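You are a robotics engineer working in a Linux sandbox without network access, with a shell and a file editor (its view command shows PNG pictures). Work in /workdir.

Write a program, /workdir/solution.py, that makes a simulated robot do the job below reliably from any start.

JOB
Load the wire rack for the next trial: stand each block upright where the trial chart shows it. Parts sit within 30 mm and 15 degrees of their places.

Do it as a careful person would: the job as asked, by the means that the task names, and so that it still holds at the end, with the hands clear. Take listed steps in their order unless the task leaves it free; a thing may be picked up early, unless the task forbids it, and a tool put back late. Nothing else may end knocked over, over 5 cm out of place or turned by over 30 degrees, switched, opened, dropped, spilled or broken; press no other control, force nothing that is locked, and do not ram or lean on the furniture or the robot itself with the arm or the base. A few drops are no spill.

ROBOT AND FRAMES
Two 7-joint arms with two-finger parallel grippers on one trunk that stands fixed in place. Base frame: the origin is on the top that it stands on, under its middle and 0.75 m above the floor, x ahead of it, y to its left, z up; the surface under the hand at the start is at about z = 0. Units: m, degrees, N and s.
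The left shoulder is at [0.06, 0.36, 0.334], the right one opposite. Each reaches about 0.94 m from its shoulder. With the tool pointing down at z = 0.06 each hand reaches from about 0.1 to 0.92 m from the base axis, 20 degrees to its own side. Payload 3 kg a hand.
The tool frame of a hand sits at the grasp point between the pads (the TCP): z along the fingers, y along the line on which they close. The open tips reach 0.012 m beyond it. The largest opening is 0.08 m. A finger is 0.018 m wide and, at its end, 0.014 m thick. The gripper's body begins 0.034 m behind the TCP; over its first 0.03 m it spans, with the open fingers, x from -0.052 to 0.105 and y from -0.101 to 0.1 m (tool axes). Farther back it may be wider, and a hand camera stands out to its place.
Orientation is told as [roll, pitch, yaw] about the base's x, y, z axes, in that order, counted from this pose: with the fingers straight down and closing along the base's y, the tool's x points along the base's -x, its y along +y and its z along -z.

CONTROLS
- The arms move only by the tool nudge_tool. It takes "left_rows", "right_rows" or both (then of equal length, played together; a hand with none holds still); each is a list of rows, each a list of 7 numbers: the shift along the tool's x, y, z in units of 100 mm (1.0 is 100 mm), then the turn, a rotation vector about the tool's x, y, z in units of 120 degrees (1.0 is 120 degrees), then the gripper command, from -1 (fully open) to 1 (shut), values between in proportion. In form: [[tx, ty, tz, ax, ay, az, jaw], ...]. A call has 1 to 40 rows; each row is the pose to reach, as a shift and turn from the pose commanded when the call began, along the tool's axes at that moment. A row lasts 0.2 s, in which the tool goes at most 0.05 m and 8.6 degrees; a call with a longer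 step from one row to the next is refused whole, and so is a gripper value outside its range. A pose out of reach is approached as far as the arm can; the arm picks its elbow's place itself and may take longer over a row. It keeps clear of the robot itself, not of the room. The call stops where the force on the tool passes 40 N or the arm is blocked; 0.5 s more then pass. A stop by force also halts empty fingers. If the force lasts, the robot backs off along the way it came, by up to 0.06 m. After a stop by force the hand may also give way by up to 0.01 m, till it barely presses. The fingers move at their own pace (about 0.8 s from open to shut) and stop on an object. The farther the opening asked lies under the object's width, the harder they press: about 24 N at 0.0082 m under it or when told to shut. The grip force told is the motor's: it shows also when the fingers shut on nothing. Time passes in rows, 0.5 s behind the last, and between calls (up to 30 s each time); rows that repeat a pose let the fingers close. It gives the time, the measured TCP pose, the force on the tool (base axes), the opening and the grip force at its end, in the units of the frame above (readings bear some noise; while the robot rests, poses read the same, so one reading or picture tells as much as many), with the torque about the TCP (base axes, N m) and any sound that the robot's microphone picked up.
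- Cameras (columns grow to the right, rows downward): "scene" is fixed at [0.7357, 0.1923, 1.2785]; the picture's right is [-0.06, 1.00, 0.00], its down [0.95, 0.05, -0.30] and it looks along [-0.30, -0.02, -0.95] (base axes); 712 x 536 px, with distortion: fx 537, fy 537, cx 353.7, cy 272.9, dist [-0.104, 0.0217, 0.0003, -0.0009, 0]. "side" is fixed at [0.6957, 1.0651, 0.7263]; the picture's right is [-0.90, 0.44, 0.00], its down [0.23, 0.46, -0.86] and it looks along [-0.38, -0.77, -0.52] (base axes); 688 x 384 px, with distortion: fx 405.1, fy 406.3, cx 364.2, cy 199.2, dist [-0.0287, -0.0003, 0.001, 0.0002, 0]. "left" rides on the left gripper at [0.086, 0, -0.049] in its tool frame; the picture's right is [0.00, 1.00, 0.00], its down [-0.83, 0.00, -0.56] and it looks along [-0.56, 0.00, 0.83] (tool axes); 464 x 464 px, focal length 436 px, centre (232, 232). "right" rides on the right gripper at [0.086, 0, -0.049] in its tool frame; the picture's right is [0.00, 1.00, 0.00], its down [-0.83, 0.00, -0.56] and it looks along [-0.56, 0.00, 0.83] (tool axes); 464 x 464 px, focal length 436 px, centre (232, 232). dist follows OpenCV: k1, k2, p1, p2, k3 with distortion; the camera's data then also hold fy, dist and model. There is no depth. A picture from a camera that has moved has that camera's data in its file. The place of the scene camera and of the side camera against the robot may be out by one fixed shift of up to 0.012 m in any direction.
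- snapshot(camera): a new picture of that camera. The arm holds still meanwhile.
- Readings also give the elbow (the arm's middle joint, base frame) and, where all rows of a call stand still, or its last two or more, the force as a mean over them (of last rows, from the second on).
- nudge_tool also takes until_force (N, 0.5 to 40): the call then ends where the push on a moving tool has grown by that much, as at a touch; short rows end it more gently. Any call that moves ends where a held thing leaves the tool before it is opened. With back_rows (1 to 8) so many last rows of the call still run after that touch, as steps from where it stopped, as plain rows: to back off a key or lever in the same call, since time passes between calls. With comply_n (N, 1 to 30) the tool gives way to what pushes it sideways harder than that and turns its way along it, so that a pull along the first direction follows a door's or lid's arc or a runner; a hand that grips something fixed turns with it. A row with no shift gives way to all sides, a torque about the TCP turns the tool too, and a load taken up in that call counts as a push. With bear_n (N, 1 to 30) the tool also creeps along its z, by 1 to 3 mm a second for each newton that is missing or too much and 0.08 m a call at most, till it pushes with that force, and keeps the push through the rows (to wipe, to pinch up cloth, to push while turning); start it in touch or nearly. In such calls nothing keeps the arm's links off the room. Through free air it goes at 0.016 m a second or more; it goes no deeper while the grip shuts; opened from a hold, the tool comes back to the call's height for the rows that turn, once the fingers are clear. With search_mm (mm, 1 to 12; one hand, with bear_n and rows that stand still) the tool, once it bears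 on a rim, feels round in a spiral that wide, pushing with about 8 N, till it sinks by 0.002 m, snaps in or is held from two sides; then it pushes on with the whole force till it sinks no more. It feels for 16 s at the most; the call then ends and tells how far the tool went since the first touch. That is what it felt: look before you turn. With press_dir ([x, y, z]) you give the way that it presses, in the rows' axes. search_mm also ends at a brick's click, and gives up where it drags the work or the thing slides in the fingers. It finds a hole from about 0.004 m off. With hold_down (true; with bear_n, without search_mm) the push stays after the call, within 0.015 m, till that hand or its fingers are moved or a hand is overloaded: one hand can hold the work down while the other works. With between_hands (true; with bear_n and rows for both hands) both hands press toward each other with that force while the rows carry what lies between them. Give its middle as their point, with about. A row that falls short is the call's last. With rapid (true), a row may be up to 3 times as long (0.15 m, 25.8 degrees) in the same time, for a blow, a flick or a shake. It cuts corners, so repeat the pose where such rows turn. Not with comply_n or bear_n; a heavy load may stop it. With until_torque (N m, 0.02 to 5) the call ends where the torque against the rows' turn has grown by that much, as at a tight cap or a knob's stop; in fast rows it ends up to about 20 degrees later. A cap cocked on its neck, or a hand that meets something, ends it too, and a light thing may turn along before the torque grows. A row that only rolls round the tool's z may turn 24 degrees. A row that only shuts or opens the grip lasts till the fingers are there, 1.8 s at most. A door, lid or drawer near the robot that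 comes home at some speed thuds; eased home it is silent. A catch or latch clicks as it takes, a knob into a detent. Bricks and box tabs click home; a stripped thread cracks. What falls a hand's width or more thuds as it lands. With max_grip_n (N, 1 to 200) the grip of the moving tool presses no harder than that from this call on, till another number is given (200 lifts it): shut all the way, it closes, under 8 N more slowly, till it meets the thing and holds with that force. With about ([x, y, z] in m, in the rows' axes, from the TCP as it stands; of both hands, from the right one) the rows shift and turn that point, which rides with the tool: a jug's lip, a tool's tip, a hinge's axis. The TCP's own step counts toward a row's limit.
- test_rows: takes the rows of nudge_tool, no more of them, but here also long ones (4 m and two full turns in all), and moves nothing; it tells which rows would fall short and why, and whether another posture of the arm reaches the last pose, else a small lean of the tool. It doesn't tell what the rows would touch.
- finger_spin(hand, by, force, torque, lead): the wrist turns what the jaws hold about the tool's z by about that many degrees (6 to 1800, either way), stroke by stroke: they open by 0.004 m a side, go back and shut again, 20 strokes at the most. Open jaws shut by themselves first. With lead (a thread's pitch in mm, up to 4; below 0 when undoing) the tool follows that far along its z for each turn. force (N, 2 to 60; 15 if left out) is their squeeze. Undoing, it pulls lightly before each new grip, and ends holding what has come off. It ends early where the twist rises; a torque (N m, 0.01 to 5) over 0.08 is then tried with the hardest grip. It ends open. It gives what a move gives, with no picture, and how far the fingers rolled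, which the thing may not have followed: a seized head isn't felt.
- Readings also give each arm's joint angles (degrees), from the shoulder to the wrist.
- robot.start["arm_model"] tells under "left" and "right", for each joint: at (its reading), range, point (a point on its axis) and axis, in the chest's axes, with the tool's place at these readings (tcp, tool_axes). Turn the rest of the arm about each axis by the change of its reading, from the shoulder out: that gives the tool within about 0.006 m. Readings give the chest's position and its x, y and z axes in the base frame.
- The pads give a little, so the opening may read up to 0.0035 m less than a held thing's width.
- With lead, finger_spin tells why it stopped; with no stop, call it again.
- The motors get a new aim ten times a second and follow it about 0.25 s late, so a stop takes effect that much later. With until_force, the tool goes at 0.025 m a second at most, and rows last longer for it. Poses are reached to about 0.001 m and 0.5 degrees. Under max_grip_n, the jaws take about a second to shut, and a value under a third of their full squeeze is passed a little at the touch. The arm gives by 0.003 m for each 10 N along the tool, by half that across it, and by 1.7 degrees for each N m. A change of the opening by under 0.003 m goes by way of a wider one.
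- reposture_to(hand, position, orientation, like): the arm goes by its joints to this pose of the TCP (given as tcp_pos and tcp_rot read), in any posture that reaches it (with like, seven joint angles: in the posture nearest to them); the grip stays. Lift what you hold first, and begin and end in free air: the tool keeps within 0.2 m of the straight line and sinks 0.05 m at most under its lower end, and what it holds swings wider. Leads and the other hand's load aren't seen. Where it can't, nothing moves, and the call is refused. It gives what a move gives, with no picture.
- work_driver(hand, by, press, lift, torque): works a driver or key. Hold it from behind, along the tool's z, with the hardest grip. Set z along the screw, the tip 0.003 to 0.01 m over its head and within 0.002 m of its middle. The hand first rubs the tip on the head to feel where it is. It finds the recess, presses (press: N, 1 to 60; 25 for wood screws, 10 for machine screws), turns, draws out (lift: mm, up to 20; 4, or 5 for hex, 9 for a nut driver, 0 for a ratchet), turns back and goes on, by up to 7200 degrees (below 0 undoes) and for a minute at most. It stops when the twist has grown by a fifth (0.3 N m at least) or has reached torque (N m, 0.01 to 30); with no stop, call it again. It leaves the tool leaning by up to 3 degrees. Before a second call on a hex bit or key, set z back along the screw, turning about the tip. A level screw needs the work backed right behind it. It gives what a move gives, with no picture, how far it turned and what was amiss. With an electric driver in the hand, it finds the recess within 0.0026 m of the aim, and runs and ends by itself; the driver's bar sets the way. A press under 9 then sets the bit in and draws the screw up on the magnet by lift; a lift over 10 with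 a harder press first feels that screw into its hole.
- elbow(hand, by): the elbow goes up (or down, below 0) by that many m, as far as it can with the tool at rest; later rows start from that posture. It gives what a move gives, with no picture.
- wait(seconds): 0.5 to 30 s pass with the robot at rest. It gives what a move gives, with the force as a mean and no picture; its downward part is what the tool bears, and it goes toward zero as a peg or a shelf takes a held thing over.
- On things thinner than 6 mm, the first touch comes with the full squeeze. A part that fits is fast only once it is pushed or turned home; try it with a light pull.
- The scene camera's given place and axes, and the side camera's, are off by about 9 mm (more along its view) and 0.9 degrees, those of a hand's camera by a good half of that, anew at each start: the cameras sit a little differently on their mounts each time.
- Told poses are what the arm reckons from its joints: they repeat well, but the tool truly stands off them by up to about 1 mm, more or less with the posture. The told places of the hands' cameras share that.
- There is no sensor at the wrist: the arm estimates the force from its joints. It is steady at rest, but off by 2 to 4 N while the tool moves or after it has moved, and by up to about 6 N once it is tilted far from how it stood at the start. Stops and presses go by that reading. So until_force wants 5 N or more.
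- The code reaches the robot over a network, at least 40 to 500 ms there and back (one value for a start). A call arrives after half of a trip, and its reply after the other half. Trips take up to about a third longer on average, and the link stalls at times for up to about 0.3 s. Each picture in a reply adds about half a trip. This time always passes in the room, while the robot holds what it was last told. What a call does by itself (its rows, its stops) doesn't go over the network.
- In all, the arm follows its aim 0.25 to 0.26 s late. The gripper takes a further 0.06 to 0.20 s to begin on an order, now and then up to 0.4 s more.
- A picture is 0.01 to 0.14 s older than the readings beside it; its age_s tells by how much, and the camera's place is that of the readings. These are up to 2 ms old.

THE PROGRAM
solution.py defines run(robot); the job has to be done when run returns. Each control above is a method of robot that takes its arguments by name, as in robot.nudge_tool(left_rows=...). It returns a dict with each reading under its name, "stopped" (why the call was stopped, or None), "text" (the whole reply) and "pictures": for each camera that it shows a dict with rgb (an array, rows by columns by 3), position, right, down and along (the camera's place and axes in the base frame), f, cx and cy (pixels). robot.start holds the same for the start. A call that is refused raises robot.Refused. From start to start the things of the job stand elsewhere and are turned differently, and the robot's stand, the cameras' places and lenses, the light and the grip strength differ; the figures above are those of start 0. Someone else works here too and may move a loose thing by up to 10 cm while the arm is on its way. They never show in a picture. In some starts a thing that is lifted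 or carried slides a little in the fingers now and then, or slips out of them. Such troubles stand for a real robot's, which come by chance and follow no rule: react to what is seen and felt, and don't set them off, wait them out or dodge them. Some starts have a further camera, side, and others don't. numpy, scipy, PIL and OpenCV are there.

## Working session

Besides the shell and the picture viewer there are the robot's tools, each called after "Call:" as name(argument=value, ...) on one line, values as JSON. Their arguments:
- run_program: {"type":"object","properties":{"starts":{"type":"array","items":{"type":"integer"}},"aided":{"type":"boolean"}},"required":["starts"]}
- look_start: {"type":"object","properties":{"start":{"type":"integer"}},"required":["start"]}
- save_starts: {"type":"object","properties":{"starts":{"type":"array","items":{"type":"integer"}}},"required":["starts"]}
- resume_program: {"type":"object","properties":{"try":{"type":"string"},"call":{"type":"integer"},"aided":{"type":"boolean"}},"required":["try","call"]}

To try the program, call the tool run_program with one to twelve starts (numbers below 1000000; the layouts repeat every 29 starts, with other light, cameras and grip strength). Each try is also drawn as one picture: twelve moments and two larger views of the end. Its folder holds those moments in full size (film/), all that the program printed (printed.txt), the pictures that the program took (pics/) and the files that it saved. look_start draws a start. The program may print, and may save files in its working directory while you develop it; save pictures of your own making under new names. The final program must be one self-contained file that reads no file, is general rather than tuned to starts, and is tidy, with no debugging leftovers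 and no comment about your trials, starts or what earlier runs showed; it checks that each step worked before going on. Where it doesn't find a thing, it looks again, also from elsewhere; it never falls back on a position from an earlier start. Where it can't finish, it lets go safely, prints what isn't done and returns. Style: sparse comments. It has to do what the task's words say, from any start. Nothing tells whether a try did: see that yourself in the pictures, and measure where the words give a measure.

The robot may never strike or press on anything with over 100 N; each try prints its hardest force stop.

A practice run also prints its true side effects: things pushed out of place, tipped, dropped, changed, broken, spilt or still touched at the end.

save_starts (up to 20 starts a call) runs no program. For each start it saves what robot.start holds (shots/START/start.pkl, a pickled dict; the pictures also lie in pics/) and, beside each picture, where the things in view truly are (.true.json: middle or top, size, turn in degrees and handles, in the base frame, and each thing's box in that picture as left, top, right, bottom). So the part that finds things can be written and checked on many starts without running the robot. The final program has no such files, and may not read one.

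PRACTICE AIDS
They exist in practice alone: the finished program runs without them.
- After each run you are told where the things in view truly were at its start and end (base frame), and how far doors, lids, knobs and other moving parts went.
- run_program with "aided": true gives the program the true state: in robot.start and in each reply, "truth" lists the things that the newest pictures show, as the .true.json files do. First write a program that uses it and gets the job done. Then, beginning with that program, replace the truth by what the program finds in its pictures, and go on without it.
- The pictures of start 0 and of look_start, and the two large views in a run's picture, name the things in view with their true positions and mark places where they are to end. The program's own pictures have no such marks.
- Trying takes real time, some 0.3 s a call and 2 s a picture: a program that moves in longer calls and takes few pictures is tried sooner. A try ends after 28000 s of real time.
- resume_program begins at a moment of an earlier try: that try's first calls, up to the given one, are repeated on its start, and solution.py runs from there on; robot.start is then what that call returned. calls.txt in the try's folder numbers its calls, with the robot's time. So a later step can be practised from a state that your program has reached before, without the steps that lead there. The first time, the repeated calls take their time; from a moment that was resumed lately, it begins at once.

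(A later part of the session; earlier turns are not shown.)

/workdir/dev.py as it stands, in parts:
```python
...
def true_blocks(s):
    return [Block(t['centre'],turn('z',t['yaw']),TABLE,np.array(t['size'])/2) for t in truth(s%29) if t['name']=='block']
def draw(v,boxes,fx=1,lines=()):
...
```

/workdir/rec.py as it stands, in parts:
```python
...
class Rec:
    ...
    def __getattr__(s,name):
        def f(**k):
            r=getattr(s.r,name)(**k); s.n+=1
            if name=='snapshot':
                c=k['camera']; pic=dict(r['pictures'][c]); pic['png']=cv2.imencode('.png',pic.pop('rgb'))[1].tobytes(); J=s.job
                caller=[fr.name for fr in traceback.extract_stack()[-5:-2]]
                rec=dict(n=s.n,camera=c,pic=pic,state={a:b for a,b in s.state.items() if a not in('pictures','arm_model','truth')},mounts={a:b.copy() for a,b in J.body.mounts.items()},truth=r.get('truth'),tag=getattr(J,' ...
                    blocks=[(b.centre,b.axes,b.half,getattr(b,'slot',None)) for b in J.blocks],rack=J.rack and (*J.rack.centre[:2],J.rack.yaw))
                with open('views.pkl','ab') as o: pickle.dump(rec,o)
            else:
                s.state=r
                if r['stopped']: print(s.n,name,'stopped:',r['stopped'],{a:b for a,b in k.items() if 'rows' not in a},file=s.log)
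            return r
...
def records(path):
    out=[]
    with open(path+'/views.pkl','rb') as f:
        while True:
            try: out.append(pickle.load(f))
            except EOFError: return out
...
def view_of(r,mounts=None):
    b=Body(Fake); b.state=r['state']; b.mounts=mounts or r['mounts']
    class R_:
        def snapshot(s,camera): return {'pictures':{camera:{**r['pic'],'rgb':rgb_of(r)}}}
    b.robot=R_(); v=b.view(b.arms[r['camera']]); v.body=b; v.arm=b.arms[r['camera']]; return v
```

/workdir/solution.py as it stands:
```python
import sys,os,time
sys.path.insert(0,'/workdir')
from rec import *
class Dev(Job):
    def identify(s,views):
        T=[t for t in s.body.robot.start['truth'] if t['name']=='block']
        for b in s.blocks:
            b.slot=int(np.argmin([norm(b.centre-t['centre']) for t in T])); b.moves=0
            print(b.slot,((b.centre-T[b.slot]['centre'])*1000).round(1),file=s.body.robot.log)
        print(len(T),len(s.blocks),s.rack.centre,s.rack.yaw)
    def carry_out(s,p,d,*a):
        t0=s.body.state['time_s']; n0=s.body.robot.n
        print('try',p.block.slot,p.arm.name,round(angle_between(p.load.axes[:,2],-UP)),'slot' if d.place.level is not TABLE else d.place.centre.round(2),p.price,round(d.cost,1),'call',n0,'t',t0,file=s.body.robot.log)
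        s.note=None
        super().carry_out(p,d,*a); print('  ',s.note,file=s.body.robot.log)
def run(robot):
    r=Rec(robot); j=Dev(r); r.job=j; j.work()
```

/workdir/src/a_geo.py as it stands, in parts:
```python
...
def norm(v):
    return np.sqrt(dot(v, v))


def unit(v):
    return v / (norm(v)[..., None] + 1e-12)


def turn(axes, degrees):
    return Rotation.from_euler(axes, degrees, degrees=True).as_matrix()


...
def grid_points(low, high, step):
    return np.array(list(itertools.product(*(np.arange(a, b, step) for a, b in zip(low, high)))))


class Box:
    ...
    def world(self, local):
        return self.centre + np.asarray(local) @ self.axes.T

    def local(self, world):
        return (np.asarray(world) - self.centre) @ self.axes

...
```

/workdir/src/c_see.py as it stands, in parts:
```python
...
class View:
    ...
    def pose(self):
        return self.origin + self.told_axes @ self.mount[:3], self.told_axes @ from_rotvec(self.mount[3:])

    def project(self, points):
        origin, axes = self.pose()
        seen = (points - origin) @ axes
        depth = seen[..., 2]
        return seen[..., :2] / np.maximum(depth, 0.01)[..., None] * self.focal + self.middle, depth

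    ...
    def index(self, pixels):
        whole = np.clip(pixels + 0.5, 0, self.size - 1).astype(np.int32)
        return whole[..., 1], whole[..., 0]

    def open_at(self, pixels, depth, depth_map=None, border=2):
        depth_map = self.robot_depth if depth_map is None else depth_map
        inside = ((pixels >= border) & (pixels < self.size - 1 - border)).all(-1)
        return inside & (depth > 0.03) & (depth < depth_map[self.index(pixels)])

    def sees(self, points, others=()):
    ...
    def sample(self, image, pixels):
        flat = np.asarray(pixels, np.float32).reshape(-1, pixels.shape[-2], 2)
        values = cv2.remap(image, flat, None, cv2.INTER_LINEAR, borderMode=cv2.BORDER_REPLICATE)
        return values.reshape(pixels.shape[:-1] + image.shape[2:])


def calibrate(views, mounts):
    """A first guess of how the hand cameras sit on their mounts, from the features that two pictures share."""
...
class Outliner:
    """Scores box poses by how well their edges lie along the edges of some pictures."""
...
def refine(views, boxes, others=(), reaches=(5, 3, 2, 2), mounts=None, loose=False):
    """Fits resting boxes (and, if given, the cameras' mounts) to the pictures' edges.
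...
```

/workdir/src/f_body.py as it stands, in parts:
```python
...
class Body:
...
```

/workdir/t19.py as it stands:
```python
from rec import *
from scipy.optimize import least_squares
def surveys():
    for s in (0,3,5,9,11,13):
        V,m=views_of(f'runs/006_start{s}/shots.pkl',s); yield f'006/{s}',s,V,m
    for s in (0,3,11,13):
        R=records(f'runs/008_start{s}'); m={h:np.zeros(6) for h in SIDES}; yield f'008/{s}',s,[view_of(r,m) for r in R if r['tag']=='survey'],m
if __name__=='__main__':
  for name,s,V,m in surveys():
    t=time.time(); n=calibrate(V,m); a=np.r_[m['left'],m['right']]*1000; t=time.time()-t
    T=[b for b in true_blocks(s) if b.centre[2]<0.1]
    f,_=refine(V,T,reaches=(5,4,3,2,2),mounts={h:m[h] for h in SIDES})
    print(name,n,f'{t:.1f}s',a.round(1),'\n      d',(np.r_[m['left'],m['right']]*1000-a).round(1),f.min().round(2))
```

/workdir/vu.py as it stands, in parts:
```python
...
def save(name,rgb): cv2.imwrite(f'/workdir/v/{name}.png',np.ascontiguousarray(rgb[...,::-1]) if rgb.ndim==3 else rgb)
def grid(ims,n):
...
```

View /workdir/v/a.png

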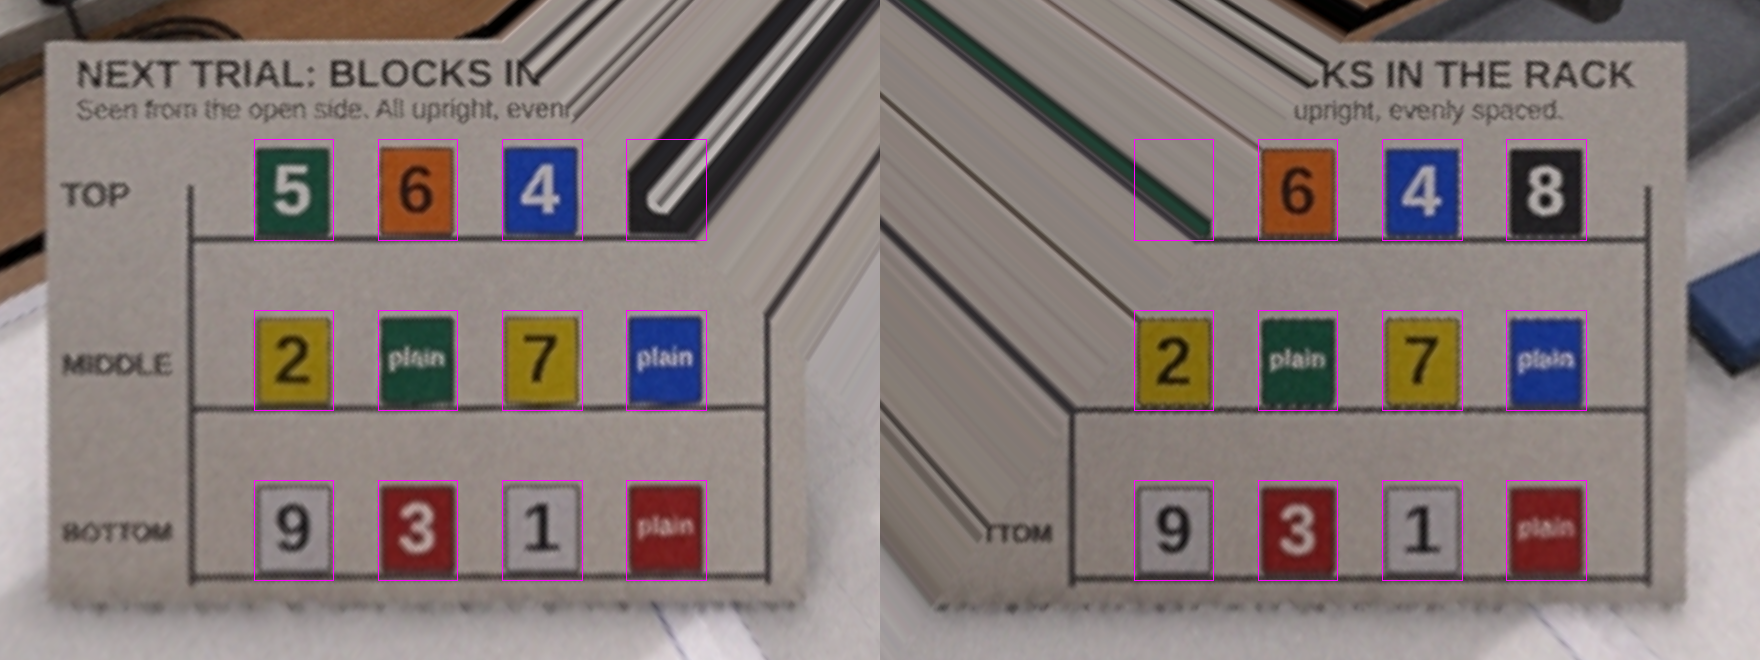

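```bash
cd /workdir && cat > t24.py <<'EOF'
from rec import *
for run in sys.argv[1:]:
    R=records(run); print('==',run); known=[]
    for i,r in enumerate(R):
        v=Body(Fake); v.state=r['state']; p,Rt=v.pose(v.arms[r['camera']])
        T=[t for t in r['truth'] if t['name']=='block']
        held=[t for t in T if norm(np.array(t['centre'])-p)<0.06]
        if r['tag']=='shut': base=held and (np.array(held[0]['centre'])-p)@Rt
        if r['tag'] in('lifted','carried') and len(base):
            d=held and ((np.array(held[0]['centre'])-p)@Rt-base)*1000
            if not len(d) or norm(d)>2.5: print(r['n'],r['tag'],'slide',d,held and held[0]['tilt'],r['state'][r['camera']+'_finger_gap'])
        for t in T:
            c=np.array(t['centre'])
            if t not in held and all(norm(c-k)>0.004 for k in known):
                if r['tag']!='survey' and not(r['tag']=='after' and norm(c-p)<0.3): print(r['n'],r['tag'],r['state']['time_s'],'new',c,t['yaw'],t['tilt'],'tcp',p.round(2))
                known.append(c)
EOF
python t24.py runs/008_start*
```

```text
== runs/008_start0
262 released 715.3 new [ 0.222 -0.214  0.052] -82.0 0 tcp [ 0.28 -0.16  0.08]
== runs/008_start11
== runs/008_start13
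119 round 265.1 new [ 0.224 -0.417  0.05 ] 106.0 0 tcp [ 0.25 -0.34  0.14]
== runs/008_start3
315 released 691.8 new [0.365 0.205 0.051] -21.0 0 tcp [0.28 0.3  0.09]
```

```bash
cd /workdir && sed -n 112,122p runs/008_start13/calls.txt | cut -c1-200; cat > t25.py <<'EOF'
from rec import *
R=records('runs/008_start13'); i=[k for k,r in enumerate(R) if r['n']==119][0]
ims=[]
for r in R[i-1:i+3]:
    print(r['n'],r['tag'],r['state'][r['camera']+'_tcp_pos'],[t['centre'] for t in r['truth'] if t['name']=='block' and t['centre'][1]<-0.3],[b[0] for b in r['blocks'] if b[3]==4])
    ims.append(draw(view_of(r),[Box(*b[:3]) for b in r['blocks']]))
save('a',grid(ims,4))
EOF
python t25.py
```

```text
112 253.5 s nudge_tool
113 256.3 s nudge_tool
114 258.8 s nudge_tool
115 260.6 s elbow
116 260.6 s snapshot
117 262.7 s nudge_tool
118 265.1 s nudge_tool
119 265.1 s snapshot
120 267.0 s nudge_tool
121 267.0 s snapshot
122 267.9 s nudge_tool
116 before [0.2581, -0.2382, 0.2624] [[0.253, -0.353, 0.05]] [array([ 0.2535, -0.3523,  0.0498])]
119 round [0.2496, -0.3362, 0.1379] [[0.224, -0.417, 0.05]] [array([ 0.2539, -0.3547,  0.05  ])]
121 shut [0.2495, -0.3361, 0.1377] [[0.224, -0.417, 0.05]] [array([ 0.2539, -0.3547,  0.05  ])]
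123 lifted [0.2495, -0.3361, 0.1378] [[0.224, -0.417, 0.05]] []
```

View /workdir/v/a.png

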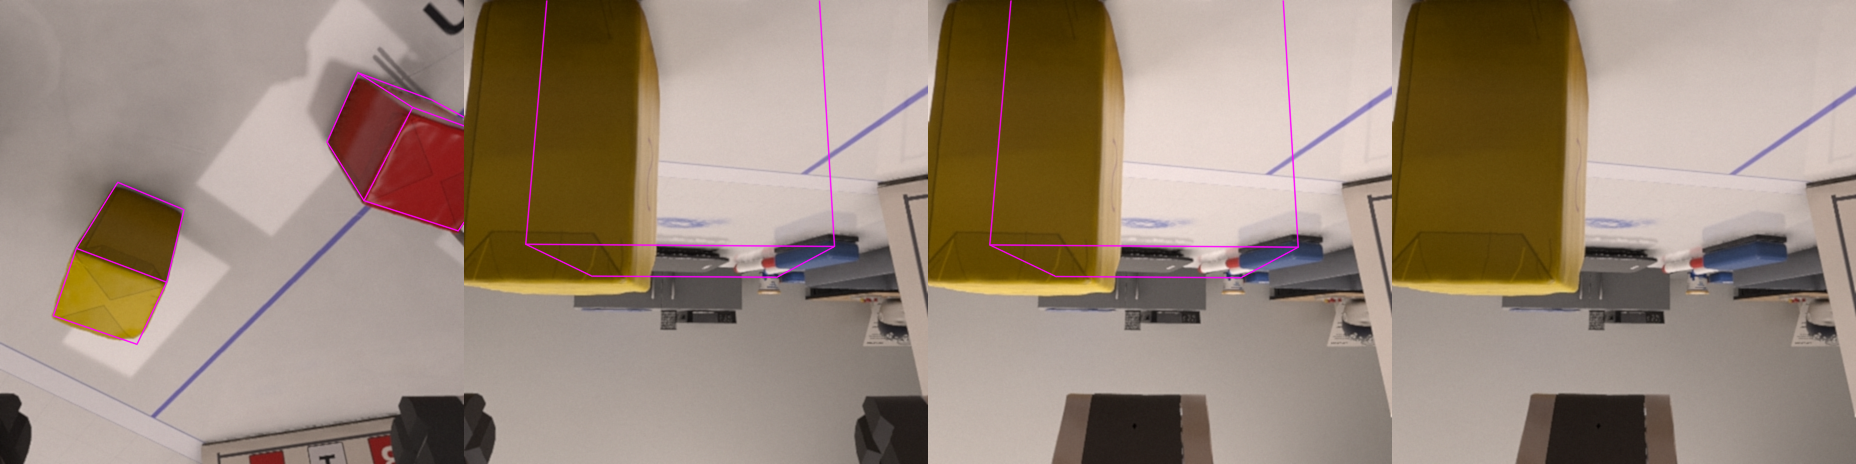

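```bash
cd /workdir && cat > t26.py <<'EOF'
from rec import *
best={}
for s in (0,11,13):
    R=records(f'runs/008_start{s}'); m=R[-1]['mounts']
    ident=[]
    for r in R:
        T=[t for t in r['truth'] if t['name']=='block']
        if len(T)!=12: 
            if not ident: continue
            idx=[int(np.argmin([norm(np.array(t['centre'])-c) for c in ident])) for t in T]
            keep=[(i,t) for i,t in zip(idx,T) if norm(np.array(t['centre'])-ident[i])<0.003]
        else: ident=[np.array(t['centre']) for t in T]; keep=list(enumerate(T))
        v=view_of(r,m); B={i:Box(t['centre'],turn('z',t['yaw']),np.array(t['size'])/2) for i,t in keep if t['tilt']<5}
        for i,b in B.items():
            for f in range(4):
                F=Box(b.centre,b.axes@turn('z',90*f),b.half); u,w=np.meshgrid(np.linspace(-1,1,56),np.linspace(1,-1,104))
                P=F.world(np.dstack([0*u+1,u,w])*F.half); eye=F.local(v.pose()[0])-(F.half[0],0,0)
                q=eye[0]/norm(eye)**2*v.sees(P[20:85:8,8:50:8],[o for o in B.values() if o is not b]).mean()**4
                if q>best.get((i,f),(0,))[0]: best[i,f]=(q,v.sample(v.rgb,v.project(P)[0]))
ims=[]
for f in range(4):
    for i in range(12):
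        im=best.get((i,f),(0,np.zeros((104,56,3))))[1]; im=(np.clip(im/(np.percentile(im,95)+1)*0.85,0,1)**0.8*255).astype(np.uint8)
        ims.append(cv2.copyMakeBorder(cv2.resize(im,None,fx=2,fy=2),2,2,2,2,0))
save('a',grid(ims,12))
EOF
python t26.py
```

```text
(no output)
```

View /workdir/v/a.png

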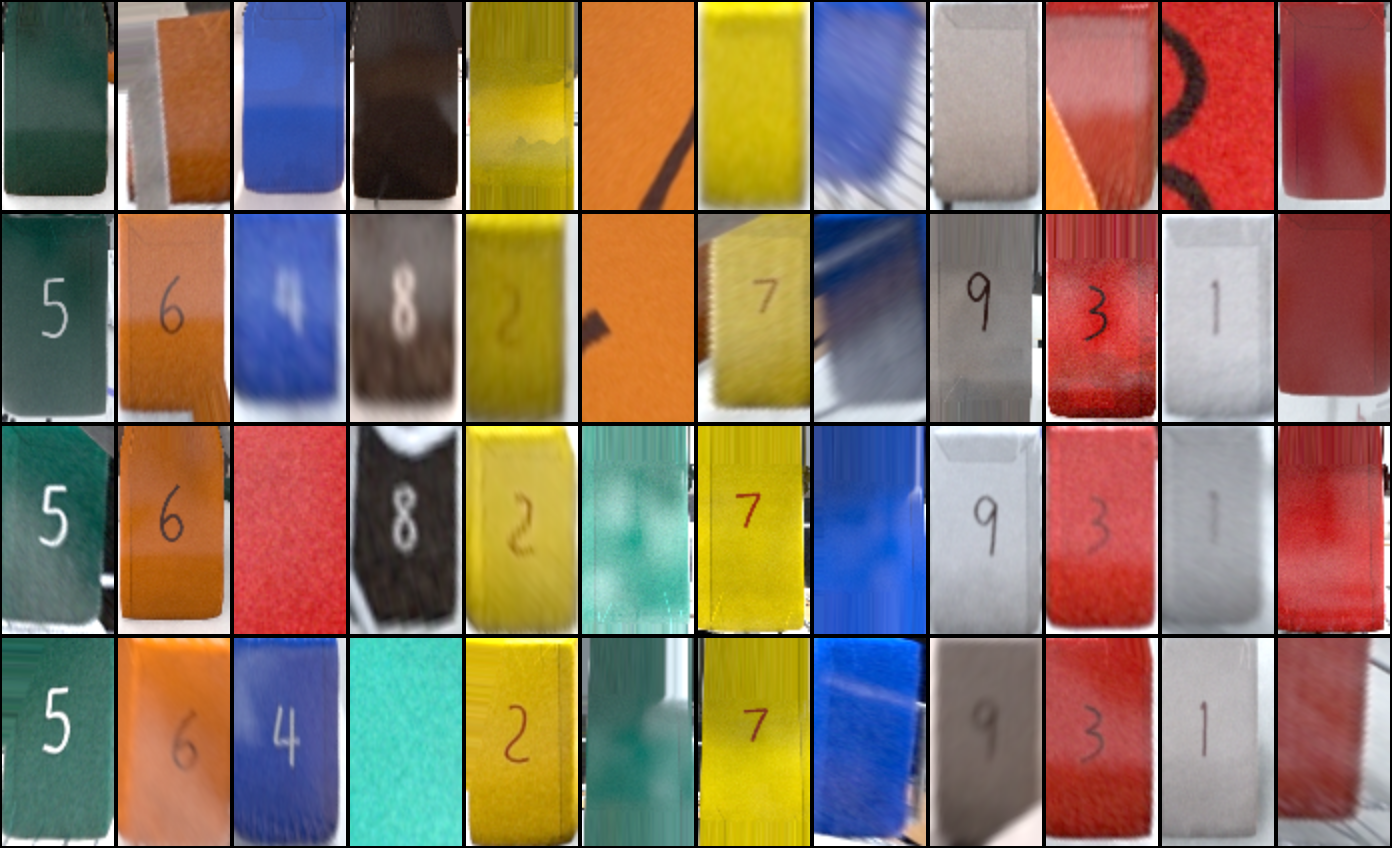

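```bash
cd /workdir && cat > src/d_rack.py <<'EOF'
# ---------------------------------------------------------------- the rack and the chart

# Measures of the rack in its own frame: x to the back, y to the robot's left, z up the posts.
RACK_MIDDLE, RACK_LEAN = 0.24, 3.9
FLOORS = (0.174, -0.029, -0.234)
FRONT, BACK, POST, RAIL, WALL = -0.063, 0.064, 0.25, 0.229, 0.063
SLOT_DEPTH, SLOT_PITCH = -0.003, 0.1
# Measures of the chart from the middle of its tiles: x to its right, y up the card, z out of it.
CHART_MIDDLE, CHART_LEAN = 0.1105, 30
TILES = np.array([(0.062 * (column - 1.5), 0.0847 * (1 - row), 0) for row in range(3) for column in range(4)])
TILE_HALF = np.array([0.0185, 0.0215, 0])


class Rack(Box):
    # ends, radius and weight of the rods that show best; the two posts come first
    RODS = ([((-0.0604, s * POST, -0.235), (-0.0604, s * POST, 0.24), 0.004, 1.5) for s in (-1, 1)]
            + [((FRONT, -POST, z - 0.003), (FRONT, POST, z - 0.003), 0.0015, 1) for z in FLOORS]
            + [((BACK, -0.2, z + WALL), (BACK, 0.2, z + WALL), 0.0025, 0.7) for z in FLOORS])

    def __init__(self, x, y, yaw):
        super().__init__((x, y, RACK_MIDDLE), turn("yz", (RACK_LEAN, yaw)), (BACK, POST, RACK_MIDDLE))
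        self.place = np.array([x, y, yaw])
        self.shelves = [Box(self.world((0, 0, z)), self.axes) for z in FLOORS]

    def boxes(self):
        parts = [self.part((-0.065, s * (POST - 0.004), -0.244), (-0.056, s * (POST + 0.004), 0.244)) for s in (-1, 1)]
        for shelf in self.shelves:
            parts += [shelf.part((FRONT - 0.002, -POST, -0.005), (FRONT + 0.002, POST, 0)),
                      shelf.part((FRONT, -RAIL, -0.003), (BACK, RAIL, 0)),
                      shelf.part((BACK - 0.007, -RAIL, 0), (BACK + 0.003, RAIL, WALL + 0.003))]
            parts += [shelf.part((FRONT, s * (RAIL - 0.003), WALL - 0.004), (BACK, s * POST, WALL + 0.004)) for s in (-1, 1)]
        return parts

    def furniture(self):
        """The monitors behind and beside the rack, with room to spare."""
        floor = Box((*self.centre[:2], 0), turn("z", self.place[2]))
        return [floor.part((0.185, -0.26, 0.1), (0.4, 0.38, 0.54)), floor.part((0.14, -0.08, 0), (0.4, 0.2, 0.1)),
                floor.part((-0.55, 0.66, 0), (0.15, 0.95, 0.58))]


class Chart(Box):
    RODS = ([(tile + TILE_HALF * (s, -1, 0), tile + TILE_HALF * (s, 1, 0), 0, 0.3) for tile in TILES for s in (-1, 1)]
            + [((-0.14, y, 0), (0.14, y, 0), 0.0015, 1) for y in TILES[::4, 1] - 0.0235]
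            + [((x, -0.11, 0), (x, 0.085, 0), 0.0015, 1) for x in (-0.1445, 0.1445)])

    def __init__(self, x, y, yaw):
        super().__init__((x, y, CHART_MIDDLE), turn("xz", (90 - CHART_LEAN, yaw)))
        self.place = np.array([x, y, yaw])

    def boxes(self):
        floor = Box((*self.centre[:2], 0), turn("z", self.place[2]))
        return [self.part((-0.222, -0.125, -0.05), (0.168, 0.165, 0.004)), floor.part((-0.222, 0, 0), (0.168, 0.13, 0.13))]


class RodFinder:
    """Scores the places of a thing by how well its straight parts lie along the edges of some pictures."""

    def __init__(self, kind, views, blur, known=()):
        self.kind, self.layers = kind, Outliner(views, blur, known).layers
        self.ends = np.array([rod[:2] for rod in kind.RODS])
        self.radii, self.weights = np.array([rod[2:] for rod in kind.RODS]).T

    def score(self, ends, radii, marks=12):
        """The summed fit of each rod, and the amount of it in view."""
        run = ends[..., 1:, :] - ends[..., :1, :]
        points = ends[..., :1, :] + np.linspace(0.03, 0.97, marks)[:, None] * run
        total, shown = 0, 0
        for view, grain, depth_map in self.layers:
            pixels, depth = view.project(points)
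            normal = unit(view.project(points + 0.002 * run)[0] - pixels)[..., ::-1] * (1, -1)
            across = normal * (radii[..., None] * view.focal[0] / np.maximum(depth, 0.05))[..., None]
            g = (view.sample(grain, pixels + across) + view.sample(grain, pixels - across)) / 2
            seen = view.open_at(pixels, depth, depth_map)
            nx, ny = normal[..., 0], normal[..., 1]
            total = total + (seen * (g[..., 0] * (nx * nx - ny * ny) + g[..., 1] * 2 * nx * ny)).mean(-1)
            shown = shown + seen.mean(-1)
        return total, shown

    def fit(self, places):
        total, shown = self.score(np.array([self.kind(*place).world(self.ends) for place in places]), self.radii)
        return total @ self.weights / (shown @ self.weights + 1)

    def settle(self, place, steps):
        for step in steps:
            places = place + grid_points((-1, -1, -1), (2, 2, 2), 1) * (step, step, 250 * step)
            scores = self.fit(places)
            place = places[scores.argmax()]
        return place, scores.max()

    def best(self, places, steps=(0.004, 0.004, 0.002)):
        """The thing at the best of some rough places, and its score."""
        place, _ = max((self.settle(place, steps) for place in places), key=lambda found: found[1])
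        fine = RodFinder(self.kind, [layer[0] for layer in self.layers], 0.7)
        place, score = fine.settle(place, (0.002, 0.001, 0.001, 0.0005, 0.0005))
        return self.kind(*place), score


def find_rack(views):
    """Looks for two posts at the right distance, then fits the whole rack. Returns it with its score."""
    finder = RodFinder(Rack, views, 1.8)
    spots = grid_points((0.34, -0.6), (0.66, 0.95), 0.005)
    post = Rack(0, 0, 0).world(finder.ends[0]) + (0.0604, POST, 0)
    total, shown = finder.score(post + np.pad(spots, ((0, 0), (0, 1)))[:, None], finder.radii[:1], 10)
    merit, posts = total / (shown + 0.5), []
    for _ in range(60):
        posts.append(spots[merit.argmax()])
        merit[norm(spots - posts[-1]) < 0.012] = -1
    places = np.array([(*(post + turn("z", yaw)[:2, :2] @ (0.0604, side * POST)), yaw)
                       for post in posts for side in (-1, 1) for yaw in range(-16, 17, 2)])
    return finder.best(places[np.argsort(-finder.fit(places))[:8]])


def find_chart(views):
    """Looks for three rows of dark or coloured tiles on a pale card. Returns the chart with its score."""
    step, shape = 0.005, (180, 400)
    spots = np.indices(shape).reshape(2, -1).T * step + (0.1, -1)
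    heights = Chart(0, 0, 0).world(TILES[::4])[:, 2]
    total, count = np.zeros((2, 3, len(spots)))
    for view in views:
        darkest = cv2.erode(view.log.min(-1), np.ones((5, 5)))
        dye = np.clip(np.percentile(darkest, 75) - darkest - 0.4, 0, 0.8)
        for row, z in enumerate(heights):
            pixels, depth = view.project(np.column_stack([spots, np.full(len(spots), z)]))
            seen = view.open_at(pixels, depth)
            total[row] += seen * dye[view.index(pixels)]
            count[row] += seen
    dyed = (total / (count + 0.3)).reshape(3, *shape)
    yaws, scores = np.arange(-180, 180, 3), []
    for yaw in yaws:
        cells = Chart(0, 0, yaw).world(TILES[:, None] + [(0, 0, 0), (-0.031, 0, 0), (0.031, 0, 0)])[..., :2] / step
        on, left, right = ([np.roll(dyed[i // 4], -cell, (0, 1)) for i, cell in enumerate(part)]
                           for part in cells.round().astype(int).swapaxes(0, 1))
        scores.append(np.clip(on - np.maximum(left, right), -0.1, 0.4).sum(0).ravel())
    merit, turns, places = np.max(scores, 0), yaws[np.argmax(scores, 0)], []
    for _ in range(8):
        places.append(np.r_[spots[merit.argmax()], turns[merit.argmax()]])
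        merit[norm(spots - places[-1][:2]) < 0.03] = -9
    return RodFinder(Chart, views, 1.8).best(places, (0.005, 0.004, 0.003, 0.002))


EOF
sed -i 's/J.rack.yaw/J.rack.place[2]/' rec.py; sed -i 's/s.rack.yaw/s.rack.place[2]/' solution.py
cat > t27.py <<'EOF'
from t19 import *
ims=[]
for name,s,V,m in surveys():
    calibrate(V,m); T=[b for b in true_blocks(s) if b.centre[2]<0.1]; refine(V,T,reaches=(5,4,3,2,2),mounts={h:m[h] for h in SIDES})
    t=time.time(); c,sc=find_chart(V); t=time.time()-t; r,sr=find_rack(V)
    print(name,c.place.round(3),round(sc,2),f'{t:.1f}s',r.place.round(4),round(sr,2))
    u,v=np.meshgrid(np.arange(-0.24,0.2,0.0012),np.arange(0.18,-0.15,-0.0012)); P=c.world(np.dstack([u,v,0*u]))
    w=max(V,key=lambda w:w.sees(c.world(TILES),[r]).mean()); ims.append(w.sample(w.rgb,w.project(P)[0]).astype(np.uint8))
save('a',grid(ims,5))
EOF
OMP_NUM_THREADS=1 python t27.py
```

```text
006/0 [   0.615   -0.304 -122.5  ] 0.78 3.1s [0.5219 0.202  0.5   ] 0.49
006/3 [   0.59    -0.552 -124.875] 0.81 2.7s [0.5233 0.0006 2.    ] 0.5
006/5 [   0.57    -0.201 -127.25 ] 0.82 3.0s [0.5226 0.301  0.625 ] 0.5
006/9 [   0.558   -0.503 -118.25 ] 0.81 3.1s [0.5229 0.001  0.75  ] 0.54
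006/11 [   0.53   -0.1  -122.75] 0.81 2.5s [0.5226 0.3985 0.625 ] 0.52
006/13 [   0.598   -0.454 -129.25 ] 0.8 2.8s [0.5236 0.051  0.5   ] 0.47
008/0 [   0.614   -0.304 -122.75 ] 0.76 2.2s [0.5221 0.2018 0.625 ] 0.49
008/3 [   0.59    -0.553 -124.875] 0.8 2.4s [0.5233 0.0006 2.    ] 0.5
008/11 [   0.53    -0.1   -122.875] 0.8 2.5s [0.5221 0.399  0.625 ] 0.5
008/13 [   0.598   -0.454 -129.25 ] 0.75 2.5s [0.5239 0.0505 0.5   ] 0.44
```

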